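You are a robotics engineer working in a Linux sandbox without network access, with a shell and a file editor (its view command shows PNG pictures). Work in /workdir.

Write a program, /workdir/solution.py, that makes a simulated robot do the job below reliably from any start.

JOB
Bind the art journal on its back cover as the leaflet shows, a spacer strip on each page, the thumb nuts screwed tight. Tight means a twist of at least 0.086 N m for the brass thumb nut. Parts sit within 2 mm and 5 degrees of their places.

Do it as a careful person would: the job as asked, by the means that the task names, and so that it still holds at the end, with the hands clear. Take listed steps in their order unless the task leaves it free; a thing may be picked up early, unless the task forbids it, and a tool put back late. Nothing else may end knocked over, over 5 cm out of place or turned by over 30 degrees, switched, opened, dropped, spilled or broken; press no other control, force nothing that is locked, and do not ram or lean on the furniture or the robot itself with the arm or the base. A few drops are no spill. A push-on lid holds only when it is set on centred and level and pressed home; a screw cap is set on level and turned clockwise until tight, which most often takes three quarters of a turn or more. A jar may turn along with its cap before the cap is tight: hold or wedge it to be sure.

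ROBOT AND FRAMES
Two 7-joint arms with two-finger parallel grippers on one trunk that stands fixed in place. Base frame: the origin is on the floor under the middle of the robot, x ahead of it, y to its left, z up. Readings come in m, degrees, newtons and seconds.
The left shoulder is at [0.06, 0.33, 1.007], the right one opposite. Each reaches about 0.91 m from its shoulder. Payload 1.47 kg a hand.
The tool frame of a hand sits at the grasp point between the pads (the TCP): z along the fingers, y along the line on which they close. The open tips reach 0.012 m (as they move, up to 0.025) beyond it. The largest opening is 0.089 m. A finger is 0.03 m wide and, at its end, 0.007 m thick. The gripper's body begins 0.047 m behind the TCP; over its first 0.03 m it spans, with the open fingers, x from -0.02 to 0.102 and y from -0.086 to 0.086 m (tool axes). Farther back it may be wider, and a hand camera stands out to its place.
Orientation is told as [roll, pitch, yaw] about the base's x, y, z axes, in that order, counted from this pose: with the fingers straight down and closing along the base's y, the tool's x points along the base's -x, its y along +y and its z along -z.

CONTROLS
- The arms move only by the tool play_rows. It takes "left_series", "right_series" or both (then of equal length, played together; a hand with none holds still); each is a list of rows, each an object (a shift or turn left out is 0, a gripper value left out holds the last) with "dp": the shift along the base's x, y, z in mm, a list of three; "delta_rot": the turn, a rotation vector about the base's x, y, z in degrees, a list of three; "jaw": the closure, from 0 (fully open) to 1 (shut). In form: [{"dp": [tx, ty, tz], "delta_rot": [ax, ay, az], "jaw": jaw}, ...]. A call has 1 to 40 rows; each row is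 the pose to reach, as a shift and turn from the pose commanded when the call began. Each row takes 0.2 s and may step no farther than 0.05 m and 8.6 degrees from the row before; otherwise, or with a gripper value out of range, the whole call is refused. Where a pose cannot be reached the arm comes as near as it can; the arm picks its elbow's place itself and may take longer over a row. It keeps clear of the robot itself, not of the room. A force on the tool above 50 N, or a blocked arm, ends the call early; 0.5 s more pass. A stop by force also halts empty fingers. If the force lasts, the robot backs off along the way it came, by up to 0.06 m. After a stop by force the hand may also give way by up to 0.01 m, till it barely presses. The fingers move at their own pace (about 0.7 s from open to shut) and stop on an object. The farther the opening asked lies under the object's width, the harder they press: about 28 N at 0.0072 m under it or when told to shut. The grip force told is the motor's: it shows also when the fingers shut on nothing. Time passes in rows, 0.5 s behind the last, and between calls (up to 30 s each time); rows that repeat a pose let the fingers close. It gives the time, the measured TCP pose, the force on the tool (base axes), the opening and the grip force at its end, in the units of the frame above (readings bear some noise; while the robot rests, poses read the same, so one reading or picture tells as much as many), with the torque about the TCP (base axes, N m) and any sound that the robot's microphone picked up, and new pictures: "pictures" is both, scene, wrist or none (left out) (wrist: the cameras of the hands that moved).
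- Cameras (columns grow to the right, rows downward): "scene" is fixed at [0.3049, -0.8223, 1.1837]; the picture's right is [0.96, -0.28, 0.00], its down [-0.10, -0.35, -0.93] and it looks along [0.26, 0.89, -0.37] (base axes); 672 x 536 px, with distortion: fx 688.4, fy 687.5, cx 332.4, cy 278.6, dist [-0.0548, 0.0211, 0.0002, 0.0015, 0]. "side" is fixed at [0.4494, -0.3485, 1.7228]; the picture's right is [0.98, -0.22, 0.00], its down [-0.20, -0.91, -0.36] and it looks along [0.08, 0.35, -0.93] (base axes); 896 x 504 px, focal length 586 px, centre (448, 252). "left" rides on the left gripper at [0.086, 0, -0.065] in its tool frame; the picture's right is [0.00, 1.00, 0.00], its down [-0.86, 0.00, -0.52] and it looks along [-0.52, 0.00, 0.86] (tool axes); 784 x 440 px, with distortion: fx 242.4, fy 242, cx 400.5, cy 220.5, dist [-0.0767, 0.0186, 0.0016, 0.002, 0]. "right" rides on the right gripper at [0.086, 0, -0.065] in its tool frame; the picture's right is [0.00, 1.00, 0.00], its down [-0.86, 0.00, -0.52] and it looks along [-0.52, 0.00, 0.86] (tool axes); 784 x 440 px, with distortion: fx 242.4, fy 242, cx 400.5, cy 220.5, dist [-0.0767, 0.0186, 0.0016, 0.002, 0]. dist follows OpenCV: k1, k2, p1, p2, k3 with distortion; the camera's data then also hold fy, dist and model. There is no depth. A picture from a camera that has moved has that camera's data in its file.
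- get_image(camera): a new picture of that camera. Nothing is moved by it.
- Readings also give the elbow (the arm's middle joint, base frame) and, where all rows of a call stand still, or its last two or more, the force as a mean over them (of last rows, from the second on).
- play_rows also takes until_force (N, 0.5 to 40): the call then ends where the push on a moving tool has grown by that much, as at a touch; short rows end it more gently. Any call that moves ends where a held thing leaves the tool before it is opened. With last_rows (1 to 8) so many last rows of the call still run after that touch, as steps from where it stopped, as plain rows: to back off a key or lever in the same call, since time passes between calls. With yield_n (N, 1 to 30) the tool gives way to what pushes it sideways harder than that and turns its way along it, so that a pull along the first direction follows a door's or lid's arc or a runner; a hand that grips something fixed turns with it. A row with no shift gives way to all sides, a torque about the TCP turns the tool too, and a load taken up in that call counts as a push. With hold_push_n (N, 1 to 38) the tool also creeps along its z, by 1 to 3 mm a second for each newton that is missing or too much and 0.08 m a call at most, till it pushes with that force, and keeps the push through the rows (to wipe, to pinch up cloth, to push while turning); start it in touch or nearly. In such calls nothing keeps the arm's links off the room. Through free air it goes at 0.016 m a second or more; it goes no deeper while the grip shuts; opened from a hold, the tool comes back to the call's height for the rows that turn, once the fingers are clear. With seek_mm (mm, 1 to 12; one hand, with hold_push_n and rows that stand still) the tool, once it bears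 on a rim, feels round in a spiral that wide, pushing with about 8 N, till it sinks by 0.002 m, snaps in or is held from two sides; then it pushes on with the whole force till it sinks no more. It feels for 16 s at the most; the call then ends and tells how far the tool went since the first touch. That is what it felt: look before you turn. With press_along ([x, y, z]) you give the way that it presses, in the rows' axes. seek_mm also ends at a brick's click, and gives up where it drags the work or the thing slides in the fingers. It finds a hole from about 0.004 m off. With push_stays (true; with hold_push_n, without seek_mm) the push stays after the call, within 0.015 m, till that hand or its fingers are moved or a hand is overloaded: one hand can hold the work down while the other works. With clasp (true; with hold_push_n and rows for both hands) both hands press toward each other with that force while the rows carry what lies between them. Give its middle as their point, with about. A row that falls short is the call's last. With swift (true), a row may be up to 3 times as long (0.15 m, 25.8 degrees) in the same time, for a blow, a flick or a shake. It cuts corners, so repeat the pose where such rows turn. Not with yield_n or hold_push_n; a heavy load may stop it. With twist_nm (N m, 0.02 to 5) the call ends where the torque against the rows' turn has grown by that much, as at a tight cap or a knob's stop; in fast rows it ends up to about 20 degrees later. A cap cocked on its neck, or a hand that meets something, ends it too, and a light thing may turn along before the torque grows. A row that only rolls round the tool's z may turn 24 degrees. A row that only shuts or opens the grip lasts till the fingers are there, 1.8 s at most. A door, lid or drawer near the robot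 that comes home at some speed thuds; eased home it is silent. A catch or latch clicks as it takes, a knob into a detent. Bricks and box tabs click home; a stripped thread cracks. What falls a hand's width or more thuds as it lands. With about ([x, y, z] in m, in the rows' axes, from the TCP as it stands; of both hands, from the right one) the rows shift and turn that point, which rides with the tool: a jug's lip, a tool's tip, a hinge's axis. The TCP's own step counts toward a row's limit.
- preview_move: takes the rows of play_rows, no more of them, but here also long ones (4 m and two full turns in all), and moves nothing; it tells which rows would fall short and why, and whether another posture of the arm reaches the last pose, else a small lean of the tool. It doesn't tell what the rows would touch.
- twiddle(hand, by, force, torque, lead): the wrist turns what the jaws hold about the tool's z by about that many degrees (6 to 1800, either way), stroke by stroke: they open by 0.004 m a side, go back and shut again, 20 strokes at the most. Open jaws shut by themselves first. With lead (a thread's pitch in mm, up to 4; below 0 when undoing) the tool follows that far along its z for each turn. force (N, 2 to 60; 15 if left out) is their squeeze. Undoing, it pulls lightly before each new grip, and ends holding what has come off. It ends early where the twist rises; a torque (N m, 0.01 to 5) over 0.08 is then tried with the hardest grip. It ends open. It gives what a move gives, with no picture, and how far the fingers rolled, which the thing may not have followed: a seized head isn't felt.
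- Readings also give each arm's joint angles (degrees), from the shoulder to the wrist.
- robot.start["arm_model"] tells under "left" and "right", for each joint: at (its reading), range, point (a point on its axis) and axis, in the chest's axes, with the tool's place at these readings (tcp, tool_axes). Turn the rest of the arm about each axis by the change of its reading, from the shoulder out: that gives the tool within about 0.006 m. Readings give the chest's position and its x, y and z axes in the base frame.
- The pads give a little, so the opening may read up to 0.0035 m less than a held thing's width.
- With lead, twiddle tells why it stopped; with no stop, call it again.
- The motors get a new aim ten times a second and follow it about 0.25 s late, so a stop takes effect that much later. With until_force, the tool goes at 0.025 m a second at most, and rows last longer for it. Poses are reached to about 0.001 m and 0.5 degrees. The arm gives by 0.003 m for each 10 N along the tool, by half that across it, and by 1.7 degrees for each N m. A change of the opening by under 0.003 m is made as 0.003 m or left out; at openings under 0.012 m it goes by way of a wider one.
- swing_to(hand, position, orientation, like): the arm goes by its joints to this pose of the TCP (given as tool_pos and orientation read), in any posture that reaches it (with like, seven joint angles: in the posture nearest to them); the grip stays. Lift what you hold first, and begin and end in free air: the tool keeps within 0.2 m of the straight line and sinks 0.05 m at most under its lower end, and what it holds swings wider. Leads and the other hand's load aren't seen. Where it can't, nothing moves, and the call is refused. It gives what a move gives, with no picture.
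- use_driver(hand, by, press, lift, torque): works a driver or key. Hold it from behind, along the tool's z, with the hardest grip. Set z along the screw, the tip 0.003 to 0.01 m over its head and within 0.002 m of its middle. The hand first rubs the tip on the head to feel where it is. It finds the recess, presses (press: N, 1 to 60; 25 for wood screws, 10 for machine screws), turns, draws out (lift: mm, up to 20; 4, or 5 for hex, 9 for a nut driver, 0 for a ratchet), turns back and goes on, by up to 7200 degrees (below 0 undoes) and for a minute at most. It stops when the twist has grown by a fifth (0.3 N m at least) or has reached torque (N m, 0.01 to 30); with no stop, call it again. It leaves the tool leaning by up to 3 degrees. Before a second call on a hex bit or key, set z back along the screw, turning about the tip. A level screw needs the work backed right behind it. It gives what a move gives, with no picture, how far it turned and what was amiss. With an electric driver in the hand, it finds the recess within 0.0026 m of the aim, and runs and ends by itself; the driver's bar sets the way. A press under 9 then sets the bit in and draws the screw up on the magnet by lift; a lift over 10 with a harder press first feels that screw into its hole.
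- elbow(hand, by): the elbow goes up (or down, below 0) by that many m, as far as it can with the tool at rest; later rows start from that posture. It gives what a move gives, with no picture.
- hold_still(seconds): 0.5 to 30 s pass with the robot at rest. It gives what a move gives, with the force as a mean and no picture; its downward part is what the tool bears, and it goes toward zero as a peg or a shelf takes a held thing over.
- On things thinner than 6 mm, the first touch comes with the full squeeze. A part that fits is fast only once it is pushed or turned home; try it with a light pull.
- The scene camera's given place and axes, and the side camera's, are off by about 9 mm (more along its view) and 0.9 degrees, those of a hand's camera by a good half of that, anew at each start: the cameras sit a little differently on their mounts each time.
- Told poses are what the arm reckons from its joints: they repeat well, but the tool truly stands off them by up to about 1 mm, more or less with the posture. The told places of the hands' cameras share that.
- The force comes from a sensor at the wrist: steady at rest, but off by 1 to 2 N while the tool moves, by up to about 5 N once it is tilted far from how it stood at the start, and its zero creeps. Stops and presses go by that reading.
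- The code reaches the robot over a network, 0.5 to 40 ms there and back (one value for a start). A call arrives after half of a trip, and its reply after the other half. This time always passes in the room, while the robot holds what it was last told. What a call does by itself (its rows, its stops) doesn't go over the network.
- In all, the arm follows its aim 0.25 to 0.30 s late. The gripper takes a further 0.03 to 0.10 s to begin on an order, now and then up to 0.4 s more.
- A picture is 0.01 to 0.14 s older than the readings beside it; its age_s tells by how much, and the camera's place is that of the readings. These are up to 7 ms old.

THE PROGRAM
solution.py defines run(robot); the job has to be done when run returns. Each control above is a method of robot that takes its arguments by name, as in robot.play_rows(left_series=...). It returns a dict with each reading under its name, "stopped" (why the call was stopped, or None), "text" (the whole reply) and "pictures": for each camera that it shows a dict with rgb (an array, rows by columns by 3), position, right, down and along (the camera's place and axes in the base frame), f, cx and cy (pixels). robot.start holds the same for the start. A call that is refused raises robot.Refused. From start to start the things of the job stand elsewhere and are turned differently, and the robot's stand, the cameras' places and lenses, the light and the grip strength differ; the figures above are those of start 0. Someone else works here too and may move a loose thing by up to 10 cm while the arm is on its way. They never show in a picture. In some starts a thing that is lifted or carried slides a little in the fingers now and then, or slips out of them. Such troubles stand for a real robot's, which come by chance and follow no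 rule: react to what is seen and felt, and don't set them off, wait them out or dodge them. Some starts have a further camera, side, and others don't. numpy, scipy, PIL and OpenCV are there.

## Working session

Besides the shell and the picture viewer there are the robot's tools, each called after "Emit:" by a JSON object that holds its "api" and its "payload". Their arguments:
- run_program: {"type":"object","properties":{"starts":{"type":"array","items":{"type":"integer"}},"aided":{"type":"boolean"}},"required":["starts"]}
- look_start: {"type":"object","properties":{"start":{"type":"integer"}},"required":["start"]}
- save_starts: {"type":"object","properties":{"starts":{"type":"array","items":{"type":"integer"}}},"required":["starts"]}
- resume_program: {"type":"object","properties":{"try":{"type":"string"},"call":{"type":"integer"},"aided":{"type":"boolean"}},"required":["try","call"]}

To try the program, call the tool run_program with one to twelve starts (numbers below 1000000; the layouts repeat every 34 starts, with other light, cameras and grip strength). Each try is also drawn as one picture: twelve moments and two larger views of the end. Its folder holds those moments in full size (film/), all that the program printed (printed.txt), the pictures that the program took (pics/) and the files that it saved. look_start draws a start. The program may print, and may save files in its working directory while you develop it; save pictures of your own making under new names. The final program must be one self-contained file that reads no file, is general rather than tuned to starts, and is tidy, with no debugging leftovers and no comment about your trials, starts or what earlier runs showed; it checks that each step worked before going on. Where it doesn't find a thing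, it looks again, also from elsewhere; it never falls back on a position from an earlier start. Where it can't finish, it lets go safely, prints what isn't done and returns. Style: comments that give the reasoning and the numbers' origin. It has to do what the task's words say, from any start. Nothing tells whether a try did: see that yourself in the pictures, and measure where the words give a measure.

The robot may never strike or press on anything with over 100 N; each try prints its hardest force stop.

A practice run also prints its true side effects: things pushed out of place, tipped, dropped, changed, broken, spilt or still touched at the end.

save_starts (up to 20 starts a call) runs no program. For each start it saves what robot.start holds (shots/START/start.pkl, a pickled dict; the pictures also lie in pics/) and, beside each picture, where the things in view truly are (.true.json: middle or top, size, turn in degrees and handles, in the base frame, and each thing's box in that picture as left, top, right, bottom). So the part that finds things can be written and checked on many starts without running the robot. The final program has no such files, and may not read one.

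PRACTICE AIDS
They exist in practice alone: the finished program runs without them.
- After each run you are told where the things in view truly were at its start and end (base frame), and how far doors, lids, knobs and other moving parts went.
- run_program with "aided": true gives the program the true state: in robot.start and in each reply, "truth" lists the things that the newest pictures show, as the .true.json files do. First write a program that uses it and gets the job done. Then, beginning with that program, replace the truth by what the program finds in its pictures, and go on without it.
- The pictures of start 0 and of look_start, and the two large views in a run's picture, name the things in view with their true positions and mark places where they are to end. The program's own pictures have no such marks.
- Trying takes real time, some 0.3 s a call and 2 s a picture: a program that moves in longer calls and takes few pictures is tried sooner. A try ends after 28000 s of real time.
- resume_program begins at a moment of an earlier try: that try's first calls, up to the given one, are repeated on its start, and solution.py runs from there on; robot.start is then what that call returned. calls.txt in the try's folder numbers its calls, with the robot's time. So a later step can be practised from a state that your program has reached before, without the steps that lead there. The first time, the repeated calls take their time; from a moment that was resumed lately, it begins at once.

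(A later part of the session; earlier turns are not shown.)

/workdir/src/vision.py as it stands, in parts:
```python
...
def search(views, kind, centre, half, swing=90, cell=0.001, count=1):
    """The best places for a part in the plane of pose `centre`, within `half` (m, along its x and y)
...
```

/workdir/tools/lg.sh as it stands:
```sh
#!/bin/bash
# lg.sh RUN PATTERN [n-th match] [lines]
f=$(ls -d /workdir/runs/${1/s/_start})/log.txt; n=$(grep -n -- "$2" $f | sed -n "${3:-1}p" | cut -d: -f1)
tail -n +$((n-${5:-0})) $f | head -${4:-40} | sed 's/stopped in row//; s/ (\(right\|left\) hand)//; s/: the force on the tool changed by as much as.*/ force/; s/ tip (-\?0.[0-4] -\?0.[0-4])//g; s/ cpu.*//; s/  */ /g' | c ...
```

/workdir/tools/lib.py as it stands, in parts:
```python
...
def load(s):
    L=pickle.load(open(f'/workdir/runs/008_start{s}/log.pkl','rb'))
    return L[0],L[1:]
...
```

Emit:
{"api": "run_program", "payload": {"starts": [8,17,11,6,22,5], "aided": true}}

```text
start 8: the program ran to its end; ended at 2598 s after 882 calls; force stops 0; side effects: none; picture: runs/015_start8/film.png
truly, at the start (base frame, m): blue page middle [0.592, 0.261, 0.76], turned -90.0 degrees; spacer strip middle [0.578, 0.101, 0.758], turned -90.0 degrees; yellow page middle [0.676, -0.211, 0.76], turned -90.0 degrees; spacer strip middle [0.578, -0.051, 0.758], turned -90.0 degrees; green page middle [0.76, 0.261, 0.76], turned -90.0 degrees; spacer strip middle [0.622, 0.101, 0.758], turned -90.0 degrees; pink page middle [0.676, 0.261, 0.76], turned -90.0 degrees; spacer strip middle [0.622, -0.051, 0.758], turned -90.0 degrees; front cover middle [0.76, -0.211, 0.758], turned -90.0 degrees; cream washer middle [0.592, -0.18, 0.758], turned -90.0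 degrees; cream washer middle [0.592, -0.24, 0.758], turned -90.0 degrees; brass thumb nut middle [0.545, -0.091, 0.746], turned 12.0 degrees; brass thumb nut middle [0.59, -0.281, 0.755], turned 168.0 degrees; letter y block middle [0.641, -0.353, 0.762], turned -90.0 degrees; letter k block middle [0.641, -0.401, 0.762], turned -90.0 degrees; binding board middle [0.676, 0.025, 0.75], turned -90.0 degrees
truly, at the end (base frame, m): blue page middle [0.7, 0.036, 0.764], turned -98.0 degrees; spacer strip middle [0.718, 0.034, 0.766], turned -98.0 degrees; yellow page middle [0.674, -0.208, 0.76], turned -90.0 degrees; spacer strip middle [0.575, -0.048, 0.758], turned -90.0 degrees; green page middle [0.757, 0.263, 0.76], turned -90.0 degrees; spacer strip middle [0.619, 0.104, 0.758], turned -90.0 degrees; pink page middle [0.673, 0.264, 0.76], turned -90.0 degrees; spacer strip middle [0.619, -0.048, 0.758], turned -90.0 degrees; front cover middle [0.758, -0.208, 0.758], turned -90.0 degrees; cream washer middle [0.59, -0.177, 0.758], turned -90.0 degrees; cream washer middle [0.59, -0.237, 0.758], turned -90.0 degrees; brass thumb nut middle [0.545, -0.091, 0.746], turned 12.0 degrees; brass thumb nut middle [0.588, -0.278, 0.755], turned 168.0 degrees; letter u block middle [0.641, -0.449, 0.762], turned -90.0 degrees; letter k block middle [0.641, -0.401, 0.762], turned -90.0 degrees; letter y block middle [0.641, -0.353, 0.762], turned -90.0 degrees
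Setback: the blue page did not go over the posts
Setback: the spacer strip did not go over the posts
Setback: the spacer strip did not go over the posts

start 17: the program ran to its end; ended at 1351 s after 468 calls; force stops 0; side effects: none; picture: runs/015_start17/film.png
truly, at the start (base frame, m): blue page middle [0.592, 0.161, 0.76], turned -90.0 degrees; spacer strip middle [0.578, 0.001, 0.758], turned -90.0 degrees; yellow page middle [0.676, -0.311, 0.76], turned -90.0 degrees; spacer strip middle [0.578, -0.151, 0.758], turned -90.0 degrees; green page middle [0.76, 0.161, 0.76], turned -90.0 degrees; spacer strip middle [0.622, 0.001, 0.758], turned -90.0 degrees; pink page middle [0.676, 0.161, 0.76], turned -90.0 degrees; spacer strip middle [0.622, -0.151, 0.758], turned -90.0 degrees; front cover middle [0.76, -0.311, 0.758], turned -90.0 degrees; cream washer middle [0.592, -0.28, 0.758], turned -90.0 degrees; cream washer middle [0.592, -0.34, 0.758], turned -90.0 degrees; brass thumb nut middle [0.672, -0.163, 0.755], turned -124.0 degrees; brass thumb nut middle [0.838, -0.35, 0.746], turned 172.0 degrees; letter y block middle [0.641, -0.453, 0.762], turned -90.0 degrees
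truly, at the end (base frame, m): blue page middle [0.695, -0.073, 0.763], turned -90.0 degrees; spacer strip middle [0.575, 0.003, 0.758], turned -90.0 degrees; yellow page middle [0.674, -0.309, 0.76], turned -90.0 degrees; spacer strip middle [0.714, -0.073, 0.764], turned -90.0 degrees; green page middle [0.757, 0.163, 0.76], turned -90.0 degrees; spacer strip middle [0.619, 0.003, 0.758], turned -90.0 degrees; pink page middle [0.673, 0.163, 0.76], turned -90.0 degrees; spacer strip middle [0.62, -0.149, 0.758], turned -90.0 degrees; front cover middle [0.758, -0.309, 0.758], turned -90.0 degrees; cream washer middle [0.59, -0.278, 0.758], turned -90.0 degrees; cream washer middle [0.59, -0.338, 0.758], turned -90.0 degrees; brass thumb nut middle [0.67, -0.161, 0.755], turned -124.0 degrees; brass thumb nut middle [0.838, -0.35, 0.746], turned 172.0 degrees; letter k block middle [0.641, -0.501, 0.762], turned -90.0 degrees; letter y block middle [0.641, -0.453, 0.762], turned -90.0 degrees; letter u block middle [0.641, -0.549, 0.762], turned -90.0 degrees
Setback: the blue page did not go over the posts
Setback: the blue page lies otherwise than it did

start 11: the program ran to its end; ended at 3676 s after 1260 calls; force stops 0; side effects: none; picture: runs/015_start11/film.png
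truly, at the start (base frame, m): blue page middle [0.642, 0.261, 0.76], turned -90.0 degrees; spacer strip middle [0.628, 0.101, 0.758], turned -90.0 degrees; yellow page middle [0.726, -0.211, 0.76], turned -90.0 degrees; spacer strip middle [0.628, -0.051, 0.758], turned -90.0 degrees; green page middle [0.81, 0.261, 0.76], turned -90.0 degrees; spacer strip middle [0.672, 0.101, 0.758], turned -90.0 degrees; pink page middle [0.726, 0.261, 0.76], turned -90.0 degrees; spacer strip middle [0.672, -0.051, 0.758], turned -90.0 degrees; front cover middle [0.81, -0.211, 0.758], turned -90.0 degrees; cream washer middle [0.642, -0.18, 0.758], turned -90.0 degrees; cream washer middle [0.642, -0.24, 0.758], turned -90.0 degrees; brass thumb nut middle [0.627, -0.147, 0.755], turned -18.0 degrees; brass thumb nut middle [0.704, 0.146, 0.755], turned -48.0 degrees; binding board middle [0.726, 0.025, 0.75], turned -90.0 degrees; letter y block middle [0.691, -0.353, 0.762], turned -90.0 degrees; back cover middle [0.748, 0.025, 0.776], turned -90.0 degrees
truly, at the end (base frame, m): blue page middle [0.738, 0.027, 0.764], turned -108.0 degrees; spacer strip middle [0.774, 0.022, 0.78], turned -86.0 degrees; yellow page middle [0.721, -0.224, 0.76], turned -90.0 degrees; spacer strip middle [0.623, -0.064, 0.758], turned -90.0 degrees; green page middle [0.805, 0.248, 0.76], turned -90.0 degrees; spacer strip middle [0.667, 0.088, 0.758], turned -90.0 degrees; pink page middle [0.721, 0.248, 0.76], turned -90.0 degrees; spacer strip middle [0.667, -0.064, 0.758], turned -90.0 degrees; front cover middle [0.805, -0.224, 0.758], turned -90.0 degrees; cream washer middle [0.637, -0.193, 0.758], turned -90.0 degrees; cream washer middle [0.637, -0.253, 0.758], turned -90.0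 degrees; brass thumb nut middle [0.622, -0.16, 0.755], turned -18.0 degrees; brass thumb nut middle [0.699, 0.133, 0.755], turned -48.0 degrees; back cover middle [0.738, 0.026, 0.778], turned -108.0 degrees; binding board middle [0.72, 0.011, 0.75], turned -90.0 degrees; journal leaflet middle [0.919, 0.025, 0.883], turned -90.0 degrees
Setback: the spacer strip did not go over the posts
Setback: the spacer strip did not go over the posts
Setback: the spacer strip did not go over the posts
Setback: the spacer strip did not go over the posts
Setback: the spacer strip does not show flat on the book
Setback: the spacer strip slipped from the fingers
Traceback (most recent call last):
  File "solution.py", line 1533, in run
    try: _run(_Rec(robot))
         ~~~~^^^^^^^^^^^^^
  File "solution.py", line 1604, in _run
    for kind in STEPS[:2]: job.add(kind, 0.0)
                           ~~~~~~~^^^^^^^^^^^
  File "solution.py", line 1513, in new
    r = old(*a, **k); show(r, *a, **k); return r
  File "solution.py", line 1433, in add
    raise Setback(f"the {kind.name} could not be put on")
<run_path>.Setback: the spacer strip could not be put on

start 6: the program ran to its end; ended at 1685 s after 687 calls; force stops 0; side effects: none; picture: runs/015_start6/film.png
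truly, at the start (base frame, m): blue page middle [0.542, 0.161, 0.76], turned -90.0 degrees; spacer strip middle [0.528, 0.001, 0.758], turned -90.0 degrees; yellow page middle [0.626, -0.311, 0.76], turned -90.0 degrees; spacer strip middle [0.528, -0.151, 0.758], turned -90.0 degrees; green page middle [0.71, 0.161, 0.76], turned -90.0 degrees; spacer strip middle [0.572, 0.001, 0.758], turned -90.0 degrees; pink page middle [0.626, 0.161, 0.76], turned -90.0 degrees; spacer strip middle [0.572, -0.151, 0.758], turned -90.0 degrees; front cover middle [0.71, -0.311, 0.758], turned -90.0 degrees; cream washer middle [0.542, -0.28, 0.758], turned -90.0 degrees; cream washer middle [0.542, -0.34, 0.758], turned -90.0 degrees; brass thumb nut middle [0.706, -0.143, 0.755], turned -129.0 degrees; brass thumb nut middle [0.698, -0.19, 0.755], turned 69.0 degrees; binding board middle [0.626, -0.075, 0.75], turned -90.0 degrees; back cover middle [0.648, -0.075, 0.776], turned -90.0 degrees; letter y block middle [0.591, -0.453, 0.762], turned -90.0 degrees
truly, at the end (base frame, m): blue page middle [0.647, -0.065, 0.764], turned -90.0 degrees; spacer strip middle [0.527, 0.003, 0.758], turned -90.0 degrees; yellow page middle [0.625, -0.31, 0.76], turned -90.0 degrees; spacer strip middle [0.527, -0.15, 0.758], turned -90.0 degrees; green page middle [0.709, 0.162, 0.76], turned -90.0 degrees; spacer strip middle [0.571, 0.002, 0.758], turned -90.0 degrees; pink page middle [0.625, 0.162, 0.76], turned -90.0 degrees; spacer strip middle [0.571, -0.15, 0.758], turned -90.0 degrees; front cover middle [0.709, -0.31, 0.758], turned -90.0 degrees; cream washer middle [0.541, -0.279, 0.758], turned -90.0 degrees; cream washer middle [0.541, -0.339, 0.758], turned -90.0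 degrees; brass thumb nut middle [0.705, -0.142, 0.755], turned -129.0 degrees; brass thumb nut middle [0.697, -0.189, 0.755], turned 69.0 degrees; binding board middle [0.625, -0.074, 0.75], turned -90.0 degrees; back cover middle [0.647, -0.065, 0.778], turned -91.0 degrees; journal leaflet middle [0.819, -0.075, 0.883], turned -90.0 degrees
Setback: the blue page slipped from the fingers
Setback: no tips
Setback: the spacer strip did not go over the posts
Setback: the spacer strip did not go over the posts
Setback: no tips
Setback: no tips
Setback: no tips
Traceback (most recent call last):
  File "solution.py", line 1533, in run
    try: _run(_Rec(robot))
         ~~~~^^^^^^^^^^^^^
  File "solution.py", line 1604, in _run
    for kind in STEPS[:2]: job.add(kind, 0.0)
                           ~~~~~~~^^^^^^^^^^^
  File "solution.py", line 1513, in new
    r = old(*a, **k); show(r, *a, **k); return r
  File "solution.py", line 1433, in add
    raise Setback(f"the {kind.name} could not be put on")
<run_path>.Setback: the spacer strip could not be put on

start 22: the program ran to its end; ended at 1650 s after 589 calls; force stops 0; side effects: none; picture: runs/015_start22/film.png
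truly, at the start (base frame, m): blue page middle [0.542, 0.311, 0.76], turned -90.0 degrees; spacer strip middle [0.528, 0.151, 0.758], turned -90.0 degrees; yellow page middle [0.626, -0.161, 0.76], turned -90.0 degrees; spacer strip middle [0.528, -0.001, 0.758], turned -90.0 degrees; green page middle [0.71, 0.311, 0.76], turned -90.0 degrees; spacer strip middle [0.572, 0.151, 0.758], turned -90.0 degrees; pink page middle [0.626, 0.311, 0.76], turned -90.0 degrees; spacer strip middle [0.572, -0.001, 0.758], turned -90.0 degrees; front cover middle [0.71, -0.161, 0.758], turned -90.0 degrees; cream washer middle [0.542, -0.13, 0.758], turned -90.0 degrees; cream washer middle [0.542, -0.19, 0.758], turned -90.0 degrees; brass thumb nut middle [0.611, 0.184, 0.755], turned -21.0 degrees; brass thumb nut middle [0.723, -0.01, 0.755], turned -10.0 degrees; letter y block middle [0.591, -0.303, 0.762], turned -90.0 degrees; back cover middle [0.648, 0.075, 0.776], turned -90.0 degrees; binding board middle [0.626, 0.075, 0.75], turned -90.0 degrees
truly, at the end (base frame, m): blue page middle [0.645, 0.075, 0.764], turned -90.0 degrees; spacer strip middle [0.664, 0.074, 0.765], turned -90.0 degrees; yellow page middle [0.623, -0.164, 0.76], turned -90.0 degrees; spacer strip middle [0.526, -0.004, 0.758], turned -90.0 degrees; green page middle [0.708, 0.308, 0.76], turned -90.0 degrees; spacer strip middle [0.566, 0.148, 0.758], turned -92.0 degrees; pink page middle [0.624, 0.308, 0.76], turned -90.0 degrees; spacer strip middle [0.57, -0.004, 0.758], turned -90.0 degrees; front cover middle [0.707, -0.164, 0.758], turned -90.0 degrees; cream washer middle [0.54, -0.133, 0.758], turned -90.0 degrees; cream washer middle [0.539, -0.193, 0.758], turned -90.0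 degrees; brass thumb nut middle [0.609, 0.181, 0.755], turned -21.0 degrees; brass thumb nut middle [0.721, -0.013, 0.755], turned -10.0 degrees; letter u block middle [0.591, -0.399, 0.762], turned -90.0 degrees; type holder middle [0.631, -0.555, 0.761], turned -90.0 degrees; letter k block middle [0.591, -0.351, 0.762], turned -90.0 degrees
Setback: the left arm was stopped: stopped in row 1 (left hand): the held thing left the tool; the commanded pose is now the measured one
Setback: the left arm was stopped: stopped in row 5 (left hand): the held thing left the tool; the commanded pose is now the measured one
Setback: the left arm was stopped: stopped in row 5 (left hand): the held thing left the tool; the commanded pose is now the measured one

start 5: the program ran to its end; ended at 526 s after 248 calls; force stops 0; side effects: aj nut0 on the floor; picture: runs/015_start5/film.png
truly, at the start (base frame, m): blue page middle [0.592, 0.111, 0.76], turned -90.0 degrees; spacer strip middle [0.578, -0.049, 0.758], turned -90.0 degrees; yellow page middle [0.676, -0.361, 0.76], turned -90.0 degrees; spacer strip middle [0.578, -0.201, 0.758], turned -90.0 degrees; green page middle [0.76, 0.111, 0.76], turned -90.0 degrees; spacer strip middle [0.622, -0.049, 0.758], turned -90.0 degrees; pink page middle [0.676, 0.111, 0.76], turned -90.0 degrees; spacer strip middle [0.622, -0.201, 0.758], turned -90.0 degrees; front cover middle [0.76, -0.361, 0.758], turned -90.0 degrees; cream washer middle [0.592, -0.33, 0.758], turned -90.0 degrees; cream washer middle [0.592, -0.39, 0.758], turned -90.0 degrees; brass thumb nut middle [0.547, -0.154, 0.746], turned -91.0 degrees; brass thumb nut middle [0.769, -0.147, 0.755], turned -82.0 degrees; letter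 y block middle [0.641, -0.503, 0.762], turned -90.0 degrees; letter k block middle [0.641, -0.551, 0.762], turned -90.0 degrees; letter e block middle [0.696, -0.503, 0.762], turned -90.0 degrees
truly, at the end (base frame, m): blue page middle [0.703, -0.124, 0.763], turned -89.0 degrees; spacer strip middle [0.583, -0.051, 0.758], turned -89.0 degrees; yellow page middle [0.685, -0.361, 0.76], turned -89.0 degrees; spacer strip middle [0.586, -0.203, 0.758], turned -90.0 degrees; green page middle [0.763, 0.112, 0.76], turned -89.0 degrees; spacer strip middle [0.627, -0.05, 0.758], turned -89.0 degrees; pink page middle [0.678, 0.111, 0.76], turned -89.0 degrees; spacer strip middle [0.629, -0.202, 0.758], turned -89.0 degrees; front cover middle [0.77, -0.359, 0.758], turned -89.0 degrees; cream washer middle [0.601, -0.331, 0.758], turned -89.0 degrees; cream washer middle [0.602, -0.391, 0.758], turned -89.0 degrees; brass thumb nut middle [0.187, -0.155, 0.006], turned -82.0 degrees; brass thumb nut middle [0.775, -0.145, 0.755], turned -81.0 degrees; back cover middle [0.703, -0.125, 0.776], turned -89.0 degrees; binding board middle [0.682, -0.125, 0.75], turned -89.0 degrees; journal leaflet middle [0.873, -0.124, 0.883], turned -89.0 degrees
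Setback: the blue page slipped from the fingers
Setback: the blue page was not gripped
Setback: the blue page was not gripped
Setback: the blue page was not gripped
Setback: the blue page was not gripped
Setback: the blue page was not gripped
Traceback (most recent call last):
  File "solution.py", line 1533, in run
    try: _run(_Rec(robot))
         ~~~~^^^^^^^^^^^^^
  File "solution.py", line 1604, in _run
    for kind in STEPS[:2]: job.add(kind, 0.0)
                           ~~~~~~~^^^^^^^^^^^
  File "solution.py", line 1513, in new
    r = old(*a, **k); show(r, *a, **k); return r
  File "solution.py", line 1433, in add
    raise Setback(f"the {kind.name} could not be put on")
<run_path>.Setback: the blue page could not be put on
```

```bash
cd /workdir; for s in 8 17 11 6 22 5; do echo "-- $s"; grep -E '^XS|^XT|SETBACK|^DONE' runs/015_start$s/log.txt | sed 's/ dt.*//; s/^XS //; s/  */ /g; s/!! SETBACK the/!!/; s/^blu //; s/^spa /s:/' | cut -c1-38 | tr '\n' '|' | cut -c1-1500; echo; done
```

```text
-- 8
XT 0 0 4.8|first B1|F1|E1|A1|B0 B1|C1|D1|G1|H1|F1|E1|A0 A1|B1|C1|D1|G1|H1|F1|E1|A1|B1|C1|D1|G1|H1|F1|E1|A1|B1|C1|D1|G1|H1|F1|E1|A0 A0 D0 B0 C0 H1|B0 B1|!! blue page did not go over the posts|XT 0 0 6.3|first B1|A1|B1|C1|D1|G1|H1|F1|E1|A1|B1|C1|D1|G0 G0 D1|H1|F1|E1|A1|B1|C0 C1|D1|G1|H1|F1|E1|A1|B1|C1|D0 D1|G0 G0 D0 B0 C0 H0 G1|H0 H0 D0 B0 C0 H1|DONE blue page 1|XT 0 0 -0.7|s:first B1|s:B0 B1|s:C1|s:D1|s:G1|s:H1|s:F1|s:E1|s:A1|s:B1|s:C0 C0 D0 B0 C0 H1|s:D1|s:G1|s:H1|s:F1|s:E1|s:A1|s:B1|s:C1|s:D1|s:G1|s:H1|s:F1|s:E1|s:A1|s:B1|s:C1|s:D1|s:G1|s:H1|s:F1|s:E1|s:A1|s:B1|s:C1|s:D1|s:G1|s:H1|s:F1|s:E1|!! spacer strip did not go over the po|XT 0 0 -0.1|s:first B1|s:H1|s:F1|s:E1|s:A1|s:B1|s:C1|s:D1|s:G1|s:H1|s:F1|s:E1|s:A1|s:B1|s:C0 C0 D0 B0 C0 H0 G0|!! spacer strip did not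 go over the po|XT 0 0 7.4|s:first B1|s:E1|s:A1|s:B1|s:C1|s:D1|s:G1|s:H1|s:F1|s:E1|s:A1|s:B1|s:C1|s:D1|s:G1|s:H1|s:F1|s:E1|s:A1|s:B1|s:C1|s:D1|s:G1|s:H1|s:F1|s:E1|s:A1|s:B1|s:C1|s:D1|s:G1|s:H1|s:F1|s:E1|s:A1|s:B1|s:C1|s:D1|s:G1|s:H1|s:F1|s:E1|s:A1|s:B1|s:C1|DONE spacer strip 2|

-- 17
XT 0 0 -0.3|first B1|G1|H1|F1|E1|A1|B1|C1|D1|G1|H1|F1|E1|A0 A1|B1|C0 C0 D0 B1|D1|G0 G0 D0 B0 C0 H0 G1|H1|F1|E1|A1|B1|C0 C1|D1|G0 G0 D0 B0 C0 H1|H1|!! blue page did not go over the posts|!! blue page lies otherwise than it di|XT 0 0 0.1|first B1|D1|G0 G0 D1|H1|F1|E1|A0 A0 D1|B1|C0 C0 D1|D0 D0 D0 B0 C1|G0 G1|H1|F1|E1|A1|B1|C1|D1|G1|H1|F1|E1|A0 A0 D1|B0 B0 D1|C1|D1|G1|DONE blue page 1|XT 0 0 0.3|s:first B1|s:A1|s:B0 B0 D1|s:C0 C0 D1|s:D0 D0 D1|s:G0 G0 D0 B0 C0 H0 G0|DONE spacer strip 2|

-- 11
XT 0 0 0.1|first B1|C1|D1|G1|H1|F1|E1|A0 A0 D0 B0 C1|B0 B0 D0 B0 C0 H0 G1|C0 C0 D1|D0 D0 D0 B0 C1|G1|H1|F1|E1|A1|B1|C1|D1|G1|H1|F1|E1|A1|B1|C1|D1|DONE blue page 1|XT 0 0 13.3|XT 0 2 14.4|XT 0 -2 13.3|XT 1.7 1 14.1|XT -1.7 -1 0.4|s:first B1|s:D0 D0 D0 B0 C0 H1|s:G1|s:H1|s:F0 F0 D0 B0 C0 H1|s:E1|s:A0 A0 D0 B0 C0 H1|s:B1|s:C1|s:D1|s:G1|s:H1|s:F1|s:E1|s:A1|s:B1|s:C1|s:D1|s:G1|s:H1|s:F1|s:E1|s:A1|s:B1|s:C1|s:D1|s:G1|!! spacer strip did not go over the po|XT 0 0 11.5|XT 0 2 3.8|s:first B0 B0 D1|s:F0 F0 D1|s:E1|s:A1|s:B0 B0 D1|s:C1|s:D1|s:G0 G1|s:H1|s:F1|s:E1|s:A1|s:B1|s:C1|s:D1|s:G0 G1|s:H0 H1|s:F1|s:E1|s:A1|s:B0 B0 D0 B0 C0 H1|s:C0 C0 D1|s:D1|s:G1|s:H1|s:F1|!! spacer strip did not go over the po|XT 0 0 3.8|s:first B0 B1|s:C0 C0 D0 B0 C0 H1|s:D1|s:G1|s:H1|s:F1|s:E1|s:A1|s:B0 B0 D1|s:C0 C0 D1|s:D1|s:G1|s:H1|s:F1|s:E1|s:A0 A0 D1|s:B1|s:C0 C0 D0 B1|s:D0 D1|s:G1|s:H0 H0 D0 B0 C0 H0 G0|!! spacer strip did not go over the po|XT 0 0 6.5|s:first B1|s:H1|s:F1|s:E1|s:A1|s:B1|s:C1|s:D1|s:G1|s:H1|s:F1|s:E1|s:A1|s:B1|s:C1|s:D1|s:G1|s:H1|s:F1|s:E1|s:A1|s:B1|s:C0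 C1|s:D0 D0 D1|s:G0 G0 D1|s:H1|s:F1|s:E1|s:A0 A1|s:B1|s:C1|s:D1|s:G1|s:H0 H0 D0 B1|s:F1|s:E1|s:A0 A0 D0 B0 C0 H1|!! spacer strip did not go over the po|XT 0 0 10.1|XT 0 2 0.4|s:first B1|s:E1|s:A1|s:B1|s:C0 C0 D0 B0 C0 H0 G1|s:D1|s:G1|s:H1|s:F1|s:E1|s:A1|s:B1|s:C1|s:D1|s:G1|s:H1|s:F1|s:E1|s:A1|s:B1|s:C1|s:D1|s:G1|s:H1|s:F1|s:E1|s:A0 A1|s:B1|s:C1|s:D1|s:G1|s:H1|s:F1|s:E1|s:A1|s:B1|s:C1|s:D1|s:G1|s:H1|s:F1|s:E1|s:A1|s:B1|s:C1|!! spacer strip

-- 6
XT 0 0 -0.1|first B1|A1|B1|C1|D1|G1|H1|F1|E1|A1|B1|C0 C1|D1|G1|H1|F1|E1|A1|!! blue page slipped from the fingers|DONE blue page 1|XT 0 0 10.6|XT 0 2 10.5|XT 0 -2 10.5|XT 1.7 1 10.7|XT -1.7 -1 10.4|XT 1.7 -1 10.2|XT -1.7 1 10.6|!! SETBACK no tips|XT 0 0 11.5|XT 0 2 11.2|XT 0 -2 11.4|XT 1.7 1 11.1|XT -1.7 -1 11.3|XT 1.7 -1 0.4|s:first B1|s:E1|s:A0 A0 D0 B0 C0 H1|s:B0 B1|s:C1|s:D1|s:G0 G1|s:H1|s:F1|s:E1|s:A1|s:B0 B0 D0 B0 C0 H1|s:C0 C0 D1|s:D1|s:G1|s:H0 H0 D0 B1|s:F1|s:E1|s:A0 A0 D0 B0 C1|s:B1|s:C1|!! spacer strip did not go over the po|XT 0 0 3.9|s:first B1|s:D1|s:G0 G0 D0 B0 C0 H1|s:H1|s:F1|s:E1|s:A1|s:B0 B1|s:C0 C0 D0 B1|s:D1|s:G0 G0 D1|s:H1|s:F1|s:E1|s:A0 A0 D1|s:B0 B0 D1|s:C1|s:D1|s:G1|s:H1|s:F0 F1|s:E1|s:A1|s:B1|s:C1|s:D1|!! spacer strip did not go over the po|XT 0 0 15.3|XT 0 2 15.2|XT 0 -2 15.3|XT 1.7 1 15.5|XT -1.7 -1 15.3|XT 1.7 -1 14.9|XT -1.7 1 15.1|!! SETBACK no tips|XT 0 0 16.0|XT 0 2 15.7|XT 0 -2 16.1|XT 1.7 1 16.0|XT -1.7 -1 16.1|XT 1.7 -1 15.7|XT -1.7 1 15.7|!! SETBACK no tips|XT 0 0 16.2|XT 0 2 16.0|XT 0 -2 16.3|XT 1.7 1 16.1|XT -1.7 -1 16.3|XT 1.7 -1 16.2|XT -1.7 1 15.9|!! SETBACK no tips|!! spacer strip could not be put on|

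-- 22
XT 0 0 4.8|first B1|D1|G0 G0 D0 B0 C0 H0 G1|H1|F1|E1|A1|B0 B0 D0 B0 C0 H1|C1|D1|G0 G0 D1|H1|F1|E1|A1|B1|C1|D1|G1|H1|F0 F0 D1|E1|A1|B1|C1|D1|G1|!! left arm was stopped: stopped in ro|!! left arm was stopped: stopped in ro|!! left arm was stopped: stopped in ro|XT 0 0 -0.6|first B1|G1|H1|F1|E1|A1|B1|C0 C0 D1|D1|G1|H1|F1|E1|A0 A0 D1|B1|C0 C0 D1|D1|G1|H1|F1|E1|A0 A1|B0 B0 D0 B0 C0 H1|C1|D1|G1|H1|DONE blue page 1|XT 0 0 -0.1|s:first B1|s:G1|s:H1|s:F0 F0 D1|s:E1|s:A0 A1|s:B0 B0 D1|s:C0 C0 D0 B0 C0 H1|s:D1|s:G1|s:H1|s:F1|s:E1|s:A1|s:B1|s:C1|s:D1|s:G0 G0 D0 B0 C0 H1|s:H1|s:F1|s:E1|s:A1|s:B1|s:C0 C0 D0 B0 C0 H1|DONE spacer strip 2|

-- 5
XT 0 0 -0.6|first B1|E1|A1|B0 B0 D1|C1|D1|G1|H1|F1|E1|A1|B0 B0 D1|C0 C0 D1|D1|G1|H1|F1|E1|!! blue page slipped from the fingers|!! blue page was not gripped|!! blue page was not gripped|!! blue page was not gripped|!! blue page was not gripped|!! blue page was not gripped|!! blue page could not be put on|
```

```bash
cd /workdir
python3 - <<'E'
import glob,re,collections
first=collections.defaultdict(list);later=collections.defaultdict(list);dts=collections.defaultdict(list)
for f in glob.glob('/workdir/runs/015_*/log.txt'):
    for l in open(f):
        if l.startswith('XS') and 'first' not in l:
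            r=re.findall(r'\b([A-H])([01])\b',l)
            first[r[0][0]].append(int(r[0][1]))
            for k,v in r[1:]: later[k].append(int(v))
            dts[r[-1][0]].append(int(l.split()[-1]))
for k in sorted(first): print(k,sum(first[k]),len(first[k]),'later',sum(later[k]),len(later[k]),'dt',sorted(dts[k])[len(dts[k])//2],max(dts[k]))
E
grep -n 'seek_' runs/015_start22/log.txt | head -3 | cut -c1-420;  grep -h 'seek_' runs/015_start*/log.txt | sed 's/.* w[0-9.]* //; s/[0-9.]\+/N/g' | sort | uniq -c | sort -rn | cut -c1-330 | head
```

```text
A 57 74 later 6 17 dt 2 12
B 55 73 later 10 53 dt 9 10
C 52 74 later 8 52 dt 10 11
D 67 74 later 34 74 dt 10 10
E 73 73 later 0 0 dt 2 24
F 65 70 later 1 5 dt 9 11
G 59 75 later 9 24 dt 9 11
H 67 72 later 19 31 dt 10 11
130:  #104 t229 l n2 hold_=2 seek_=2 press=[0, 0, -1] (647.9 73.5 781.7) F(1.0 -0.1 0.7) Tz-0.07 w54.7 STOP stopped in row 2 (left hand): it sank and bears again, or is held from two  ['the left tool went since the first touch: [0.0019, 0.0007, -0.0232]']
473:  #331 t849 l n2 hold_=2 seek_=2 press=[0, 0, -1] (646.1 76.1 781.9) F(-0.3 -0.4 0.2) Tz0.00 w54.7 STOP stopped in row 2 (left hand): it sank and bears again, or is held from two  ['the left tool went since the first touch: [-0.0028, -0.0008, -0.0234]']
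530:  #367 t981 l n2 hold_=2 seek_=2 press=[0, 0, -1] (646.7 75.8 781.9) F(-0.5 -0.4 0.7) Tz0.00 w54.7 STOP stopped in row 2 (left hand): it sank and bears again, or is held from two  ['the left tool went since the first touch: [-0.0012, -0.0003, -0.022]']
      4 STOP stopped in row N (left hand): it sank and bears again, or is held from two  ['the left tool went since the first touch: [-N, N, -N]']
      3 STOP stopped in row N (left hand): it sank and bears again, or is held from two  ['the left tool went since the first touch: [N, N, -N]']
      3 STOP stopped in row N (left hand): it sank and bears again, or is held from two  ['the left tool went since the first touch: [-N, -N, -N]']
      2 STOP stopped in row N (right hand): it sank and bears again, or is held from two ['the right tool went since the first touch: [N, -N, -N]']
      2 STOP stopped in row N (right hand): it sank and bears again, or is held from two ['the right tool went since the first touch: [-N, N, -N]']
      2 STOP stopped in row N (left hand): it sank and bears again, or is held from two  ['the left tool went since the first touch: [N, -N, -N]']
      1 STOP stopped in row N (right hand): the held thing left the tool; the commanded  ['the right tool went since the first touch: [N, -N, N]']
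      1 STOP stopped in row N (right hand): it sank and bears again, or is held from two ['the right tool went since the first touch: [-N, -N, -N]']
      1  ['the left tool went since the first touch: [N, -N, N]']
      1  ['the left tool went since the first touch: [-N, N, N]']
```

```bash
cd /workdir && python3 - <<'E'
import glob,re,pickle
for d in sorted(glob.glob('/workdir/runs/015_*')):
    R=pickle.load(open(d+'/rec.pkl','rb'));t=0;prev=None
    for i,(n,kw,r) in enumerate(R):
        if 'seek_mm' in kw:
            h='left' if 'left_series' in kw else 'right'
            print(d[-7:],i,'dt %.0f'%(r['time']-t),'z %.1f->%.1f'%(prev[h+'_tool_pos'][2]*1000,r[h+'_tool_pos'][2]*1000),'w%.0f'%(r[h+'_gripper_width']*1000),r[h+'_wrist_force'],re.search(r'touch: (.*)',r['text']).group(1),(r['stopped'] or '')[30:62])
        if 'time' in r: t=r['time'];prev=r
r=[r for n,kw,r in R if 'seek_mm' in kw]
R=pickle.load(open('/workdir/runs/015_start22/rec.pkl','rb'));print([l for l in R[104][2]['text'].split('\n') if not l.startswith(('left_','right_','chest'))])
E
grep -c RUB runs/015_start*/log.txt | tr '\n' ' '
```

```text
start11 150 dt 5 z 804.1->785.8 w55 [-0.6, -0.5, 0.6] [-0.001, 0.0006, -0.0182] it sank and bears again, or is h
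start11 267 dt 10 z 810.3->791.1 w15 [1.1, -1.2, 0.6] [-0.0003, 0.0004, -0.0193] it sank and bears again, or is h
start11 455 dt 8 z 809.9->791.1 w15 [0.5, -1.3, 1.1] [-0.0015, -0.0009, -0.0188] it sank and bears again, or is h
start11 620 dt 21 z 809.6->790.9 w15 [-4.3, -3.2, 2.4] [-0.0002, 0.0021, -0.0001] 
start11 656 dt 6 z 810.0->791.0 w15 [1.0, -2.4, 0.3] [0.0003, 0.001, -0.0193] it sank and bears again, or is h
start11 822 dt 8 z 813.2->791.3 w15 [-0.1, -1.1, 0.6] [-0.0013, 0.0001, -0.0221] it sank and bears again, or is h
start17 76 dt 6 z 804.6->783.3 w55 [-0.6, 0.0, 1.4] [-0.0003, 0.0014, -0.0212]  it sank and bears again, or is 
start22 104 dt 9 z 804.3->781.7 w55 [1.0, -0.1, 0.7] [0.0019, 0.0007, -0.0232] it sank and bears again, or is h
start22 331 dt 18 z 805.2->781.9 w55 [-0.3, -0.4, 0.2] [-0.0028, -0.0008, -0.0234] it sank and bears again, or is h
start22 367 dt 6 z 803.9->781.9 w55 [-0.5, -0.4, 0.7] [-0.0012, -0.0003, -0.022] it sank and bears again, or is h
_start5 97 dt 6 z 805.1->783.1 w55 [0.5, 0.3, 1.1] [0.0009, -0.0001, -0.022]  it sank and bears again, or is 
_start5 133 dt 22 z 804.9->786.7 w0 [-0.2, -0.4, -0.7] [0.0018, -0.0006, 0.0042]  the held thing left the tool; t
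_start6 88 dt 8 z 804.9->783.5 w55 [-0.1, 0.3, 1.2] [0.0007, -0.002, -0.0214] it sank and bears again, or is h
_start6 115 dt 16 z 804.8->787.5 w55 [-0.3, 0.1, -0.2] [-0.0016, -0.0015, -0.0173] 
_start6 256 dt 8 z 808.4->787.6 w15 [-0.1, -0.3, 1.1] [-0.0007, -0.0002, -0.0206]  it sank and bears again, or is 
_start6 419 dt 11 z 808.7->787.9 w15 [-0.2, 0.1, 1.3] [-0.0006, 0.0001, -0.0209]  it sank and bears again, or is 
_start6 500 dt 9 z 808.1->789.2 w15 [0.2, -0.6, 1.5] [0.0014, -0.0018, -0.0199]  it sank and bears again, or is 
_start8 69 dt 10 z 803.5->782.0 w55 [0.3, -0.4, 0.8] [0.0003, 0.0023, -0.0214] it sank and bears again, or is h
_start8 615 dt 6 z 811.2->790.7 w15 [0.5, 0.4, 1.1] [0.0003, -0.0004, -0.0207] it sank and bears again, or is h
_start8 757 dt 21 z 813.9->791.5 w15 [1.5, -0.5, 2.9] [-0.0007, 0.0001, 0.0] 
_start8 778 dt 21 z 813.1->791.4 w15 [0.9, -1.4, 2.8] [0.0, -0.0009, 0.0] 
_start8 843 dt 4 z 813.5->806.8 w15 [0.8, 0.1, 0.9] [-0.0009, 0.0004, -0.0069] it sank and bears again, or is h
['time: 228.8', "left joints allow a turn about the tool's z of: [130.0, -260.0]", 'the left tool went since the first touch: [0.0019, 0.0007, -0.0232]', 'stopped in row 2 (left hand): it sank and bears again, or is held from two sides; the commanded pose is now the measured one']
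runs/015_start11/log.txt:40 runs/015_start17/log.txt:15 runs/015_start22/log.txt:12 runs/015_start5/log.txt:2 runs/015_start6/log.txt:22 runs/015_start8/log.txt:33 
```

```bash
cd /workdir && grep -E 'book|ASTRAY|SETB|^==' runs/015_start5/log.txt | cut -c1-170; for s in 8 17 11 6 22; do grep -E '  book' runs/015_start$s/log.txt | head -1 | cut -c1-150; done
```

```text
== blue page (592.5 110.1 757.2) yaw -90.2 tip (0.0 0.0) right roll 0 pitch 0 off 0 h0 facing -180 cpu 10 wall 82
    book True (698.0 -125.1 758.4) yaw -89.7 tip (0.0 0.0)  TRUE (698 -125) z (757 795) yaw -90.0 tilt 0
!! SETBACK the blue page slipped from the fingers
    ASTRAY blue page (682.3 -126.9 762.1) yaw -89.1 tip (-0.1 0.2) TRUE (682 -127) z (760 765) yaw -89.0 tilt 0
== blue page (682.3 -126.9 762.1) yaw -89.1 tip (-0.1 0.2) right roll 0 pitch 0 off 0 h0 facing -180 cpu 18 wall 761
!! SETBACK the blue page was not gripped
    ASTRAY blue page (683.2 -126.8 762.3) yaw -89.0 tip (-0.1 1.1) TRUE (683 -127) z (760 765) yaw -89.0 tilt 0
== blue page (683.2 -126.8 762.3) yaw -89.0 tip (-0.1 1.1) right roll 0 pitch 0 off 0 h0 facing 0 cpu 23 wall 815
!! SETBACK the blue page was not gripped
    ASTRAY blue page (682.1 -126.6 762.2) yaw -89.0 tip (0.1 0.7) TRUE (682 -127) z (760 765) yaw -89.0 tilt 0
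== blue page (682.1 -126.6 762.2) yaw -89.0 tip (0.1 0.7) right roll 0 pitch 0 off -20 h10 facing -180 cpu 28 wall 854
!! SETBACK the blue page was not gripped
    ASTRAY blue page (693.6 -125.5 762.3) yaw -88.9 tip (0.1 0.8) TRUE (694 -125) z (760 765) yaw -89.0 tilt 0
== blue page (693.6 -125.5 762.3) yaw -88.9 tip (0.1 0.8) right roll 0 pitch 0 off -10 h5 facing -180 cpu 34 wall 893
!! SETBACK the blue page was not gripped
    ASTRAY blue page (704.4 -124.2 761.9) yaw 91.3 tip (0.1 -0.6) TRUE (704 -124) z (760 765) yaw -89.0 tilt 0
== blue page (704.4 -124.2 761.9) yaw -88.7 tip (-0.1 0.6) right roll 0 pitch 0 off 0 h0 facing -180 cpu 39 wall 934
!! SETBACK the blue page was not gripped
!! SETBACK the blue page could not be put on
    book True (697.3 24.6 756.4) yaw -90.1 tip (0.0 0.0)  TRUE (698 25) z (757 795) yaw -90.0 tilt 0
    book True (697.2 -74.1 757.9) yaw -89.6 tip (0.0 0.0)  TRUE (698 -75) z (757 795) yaw -90.0 tilt 0
    book True (747.5 26.4 756.0) yaw -90.0 tip (0.0 0.0)  TRUE (748 25) z (757 795) yaw -90.0 tilt 0
    book True (648.0 -75.3 758.3) yaw -90.2 tip (0.0 0.0)  TRUE (648 -75) z (757 795) yaw -90.0 tilt 0
    book True (647.8 75.5 756.4) yaw -90.1 tip (0.0 0.0)  TRUE (648 75) z (757 795) yaw -90.0 tilt 0
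```

```bash
cd /workdir && W=150 tools/lg.sh 015s5 'slipped' 1 9 9 | cut -c1-130; echo ...; W=130 tools/lg.sh 015s5 '== blue' 2 14; python3 - <<'E'
import pickle
R=pickle.load(open('/workdir/runs/015_start5/rec.pkl','rb'));last=None
for i,(n,kw,r) in enumerate(R):
    T=[(t['name'][:5],t['centre']) for t in r.get('truth') or [] if 'nut' in t['name'] and t['centre'][0]<.6 or t['name'] in('back cover','binding board')]
    if T and T!=last and n=='get_image' and i>20: print(i,T);last=T
E
```

```text
 #131 t337 r n6 (697.4 -126.9 807.1) F(-0.1 -0.1 -0.6) Tz-0.02 w54.8 
 #132 t338 r n5 until=3 (698.8 -126.5 804.9) F(-0.2 -0.2 0.1) Tz0.00 w54.8 STOP 5 force
 left 4.8
 #133 t360 r n2 hold_=2 seek_=2 press=[0, 0, -1] (699.6 -126.4 786.7) F(-0.2 -0.4 -0.7) Tz0.00 w0.0 STOP 2: the held thing left th
XS blu E1 dt 24
 #134 t361 r n11 (700.0 -126.0 788.2) F(0.2 -0.2 -0.2) Tz-0.01 w0.0 STOP 1: the held thing left the tool; the commanded ['heard: t
 #135 t362 r n4 (699.5 -125.8 837.9) F(-0.3 -0.4 -0.9) Tz0.00 w0.0 ['heard: thud']
 #136 t363 r n1 (698.4 -125.9 838.3) F(0.1 -0.1 -0.5) Tz-0.01 w0.0 
 #138 pic 18 right
...
== blue page (682.3 -126.9 762.1) yaw -89.1 right roll 0 pitch 0 off 0 h0 facing -180
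 #149 t386 r n23 (683.0 -126.9 832.8) F(0.1 -0.3 -0.5) Tz-0.01 w68.7 
 #151 pic 22 right
 fit blue page 1 (682.2 -126.7 762.4) yaw -89.1 sup (0.93 0.94 0.97 0.97) b0.02 TRUE (682 -127) z (760 765) yaw -89.0 tilt 0
 fit blue page 1 (682.2 -126.7 762.4) yaw -89.1 sup (0.93 0.94 0.97 0.95) b0.02 TRUE (682 -127) z (760 765) yaw -89.0 tilt 0
 #152 t388 r n2 (682.2 -126.7 806.8) F(0.1 -0.2 -0.2) Tz-0.02 w68.7 
 #154 pic 23 right
 fit blue page 2 (682.2 -126.7 762.2) yaw -89.1 sup (0.92 0.92 0.98 0.97) b0.04 TRUE (682 -127) z (760 765) yaw -89.0 tilt 0
 fit blue page 2 (682.2 -126.7 762.2) yaw -89.1 sup (0.92 0.92 0.97 0.97) b0.04 TRUE (682 -127) z (760 765) yaw -89.0 tilt 0
 #155 t391 r n5 until=5 (682.1 -126.7 793.1) F(0.2 -0.3 -0.4) Tz0.00 w68.7 
 #156 t392 r n2 (682.1 -126.7 793.2) F(0.3 -0.2 -0.4) Tz-0.01 w60.0 
 #157 t394 r n8 until=3 (682.0 -126.9 780.9) F(0.1 -0.4 -0.5) Tz0.00 w60.0 
 left -0.5
 #158 t395 r n1 (682.5 -126.9 784.5) F(0.1 -0.2 -0.5) Tz0.00 w60.0 
24 [('brass', [0.547, -0.154, 0.746]), ('back ', [0.698, -0.125, 0.776]), ('bindi', [0.676, -0.125, 0.75])]
51 [('brass', [0.547, -0.154, 0.746]), ('bindi', [0.676, -0.125, 0.75]), ('back ', [0.698, -0.125, 0.776])]
60 [('brass', [0.547, -0.154, 0.746]), ('back ', [0.698, -0.125, 0.776]), ('bindi', [0.676, -0.125, 0.75])]
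138 [('brass', [0.187, -0.155, 0.006]), ('back ', [0.683, -0.127, 0.776]), ('bindi', [0.661, -0.127, 0.75])]
208 [('brass', [0.187, -0.155, 0.006]), ('back ', [0.693, -0.126, 0.776]), ('bindi', [0.671, -0.126, 0.75])]
230 [('brass', [0.187, -0.155, 0.006]), ('back ', [0.704, -0.125, 0.776]), ('bindi', [0.681, -0.125, 0.75])]
```

View /workdir/runs/015_start5/film.png

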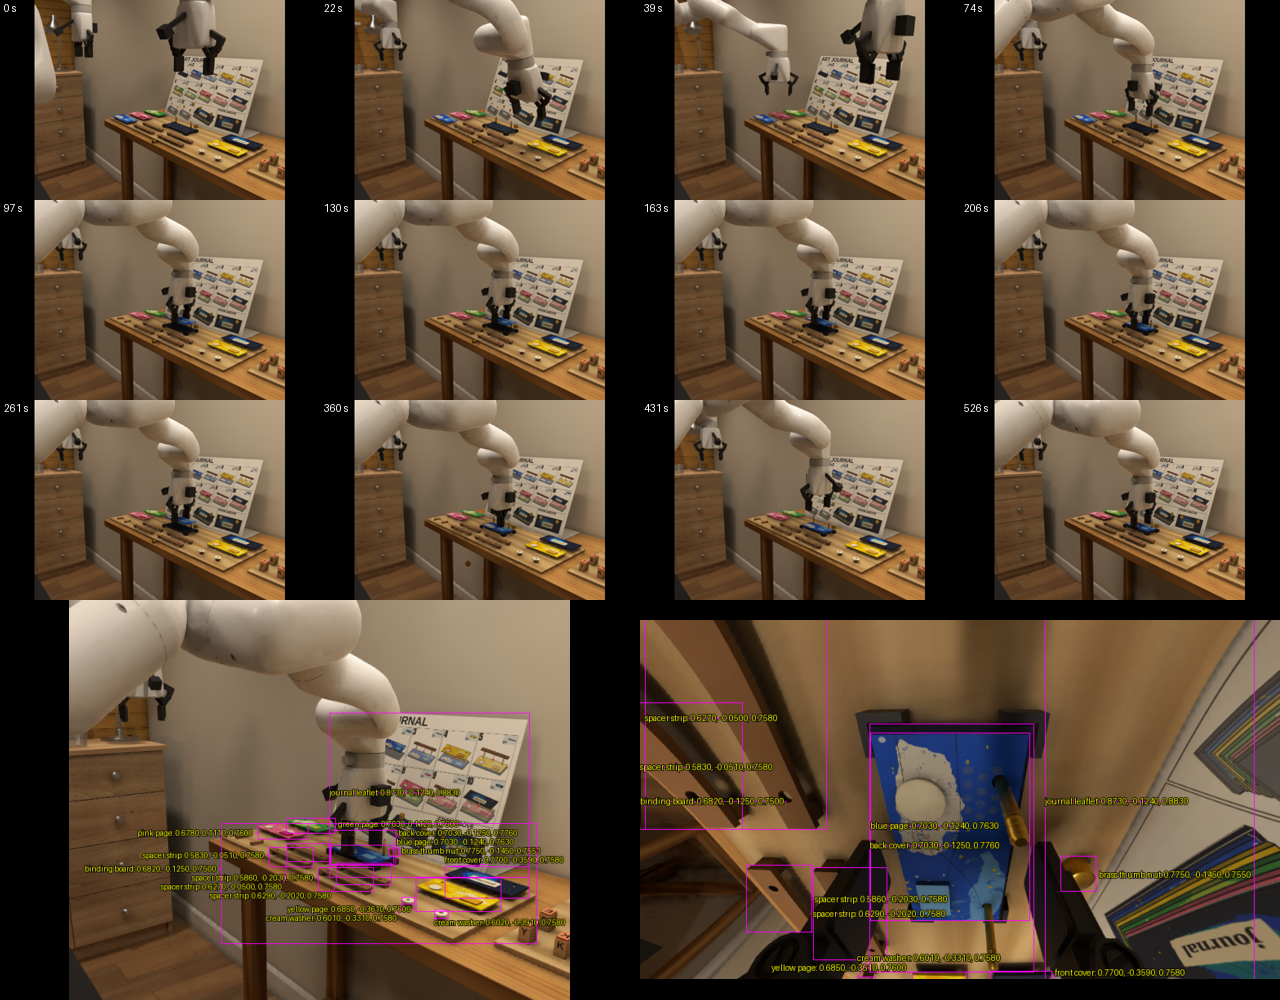

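```bash
cd /workdir && W=125 tools/lg.sh 015s6 '#113 ' 1 14; grep -E 'ASTRAY|  book' runs/015_start6/log.txt | head -4| cut -c1-150; echo; W=125 tools/lg.sh 015s22 'SETBACK' 1 3 2;  grep -E 'ASTRAY|^==|LAID' runs/015_start22/log.txt | head -9| sed 's/cpu.*//'| cut -c1-150; for n in 2 3; do W=125 tools/lg.sh 015s22 'SETBACK' $n 6 6; done
```

```text
 #113 t279 l n5 (649.7 -72.9 806.2) F(-0.3 -0.1 0.6) Tz0.01 w54.9 
 #114 t280 l n5 until=3 (650.0 -73.2 804.8) F(-0.2 0.4 0.9) Tz0.02 w54.9 STOP 3 force
 left 4.8
 #115 t296 l n2 hold_=2 seek_=2 press=[0, 0, -1] (647.8 -74.5 787.5) F(-0.3 0.1 -0.2) Tz0.02 w54.9 ['the left tool went since
XS blu E1 dt 17
 #116 t298 l n7 (647.4 -74.3 806.2) F(0.1 0.3 0.0) Tz0.00 w54.9 
 #117 t300 l n5 until=3 (647.7 -74.7 804.4) F(-0.3 0.1 0.9) Tz0.01 w54.9 STOP 5 force
 left 4.4
 #118 t308 l n40 until=9 (647.1 -73.5 803.8) F(-0.2 0.1 -0.3) Tz0.00 w54.9 
 RUB 1.4
 #119 t309 l n3 until=3 (647.4 -73.6 800.1) F(-0.1 0.2 0.2) Tz0.00 w26.5 STOP 3: the held thing left the tool; the commanded 
 left 0.1
XS blu A1 dt 11
 #120 t311 l n6 (647.7 -73.4 817.8) F(-0.1 0.6 0.0) Tz0.00 w0.0 
    book True (648.0 -75.3 758.3) yaw -90.2 tip (0.0 0.0)  TRUE (648 -75) z (757 795) yaw -90.0 tilt 0
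    ASTRAY blue page (646.0 -73.9 763.4) yaw -91.5 tip (0.1 -2.6) TRUE (646 -74) z (760 768) yaw -91.0 tilt 3
    book True (645.7 -74.1 760.2) yaw -91.6 tip (0.0 0.0)  TRUE (647 -74) z (757 799) yaw -91.0 tilt 3
    book True (646.0 -74.2 760.3) yaw -91.3 tip (0.0 0.0)  TRUE (647 -74) z (757 799) yaw -91.0 tilt 3

 #194 t534 l n2 (647.4 74.6 836.8) F(-0.1 0.3 -0.2) Tz0.00 w53.2 
 #195 t534 l n1 (647.7 74.8 836.9) F(-0.5 0.1 0.0) Tz-0.01 w1.2 STOP 1: the held thing left the tool; the commanded p 
!! SETBACK the left arm was stopped: 1: the held thing left the tool; the commanded pose is now the measured one
== blue page (542.1 311.7 757.0) yaw -90.0 tip (0.0 0.0) left roll 0 pitch 0 off 0 h0 facing 0 
    ASTRAY blue page (648.8 75.7 777.6) yaw -89.9 tip (-2.6 22.4) TRUE (648 75) z (765 797) yaw -90.0 tilt 23
== blue page (648.8 75.7 777.6) yaw -89.9 tip (-2.6 22.4) left roll 4 pitch 0 off 0 h6 facing 0 
    ASTRAY blue page (604.1 192.9 761.7) yaw 89.0 tip (1.8 -23.7) TRUE (603 193) z (749 779) yaw -91.0 tilt 24
== blue page (604.1 192.9 761.7) yaw -91.0 tip (-1.8 23.7) left roll 40 pitch 0 off -30 h73 facing 0 
    ASTRAY blue page (604.3 196.4 761.6) yaw -88.1 tip (0.4 16.5) TRUE (603 196) z (753 775) yaw -88.0 tilt 17
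== blue page (604.3 196.4 761.6) yaw -88.1 tip (0.4 16.5) left roll 20 pitch 0 off -30 h44 facing 0 
    LAID (542.1 311.7 757.0) yaw -90.0 tip (0.0 0.0) False
== blue page (542.1 311.7 757.0) yaw -90.0 tip (0.0 0.0) left roll 0 pitch 0 off 0 h0 facing 0 
 fit blue page 2 (648.5 75.4 778.5) yaw -89.8 tip (-2.4 22.5) sup (0.95 0.97 0.89 0.96) b0.01 TRUE (648 75) z (765 797) yaw -
 fit blue page 2 (648.5 75.4 778.5) yaw -89.8 tip (-2.4 22.5) sup (0.94 0.98 0.90 0.97) b0.01 TRUE (648 75) z (765 797) yaw -
 #212 t563 l n15 until=5 (647.5 75.4 786.1) F(-0.1 0.0 -0.1) Tz0.00 w66.0 
 #213 t565 l n2 (647.6 75.5 786.1) F(0.1 -0.1 0.1) Tz-0.01 w51.7 
 #214 t566 l n4 (647.9 75.5 837.6) F(0.2 -0.2 -0.2) Tz0.00 w51.7 
 #215 t568 l n7 (580.0 227.6 837.8) F(-0.2 -0.1 0.0) Tz-0.01 w0.0 STOP 5: the held thing left the tool; the commanded p 
 #233 t599 l n2 (604.3 228.2 783.0) F(-0.1 0.0 0.0) Tz0.00 w55.9 
 #234 t601 l n6 until=3 (604.3 228.2 775.0) F(-0.3 0.1 0.7) Tz-0.01 w55.9 STOP 6 force
 left 0.8
 #235 t602 l n1 (604.5 228.0 778.6) F(-0.1 0.3 0.3) Tz0.01 w55.9 
 #236 t604 l n2 (604.5 228.1 778.3) F(0.3 0.0 0.0) Tz-0.01 w50.8 
 #237 t605 l n5 (603.6 229.0 829.9) F(-0.3 0.2 -0.1) Tz0.01 w0.0 STOP 5: the held thing left the tool; the commanded p 
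```

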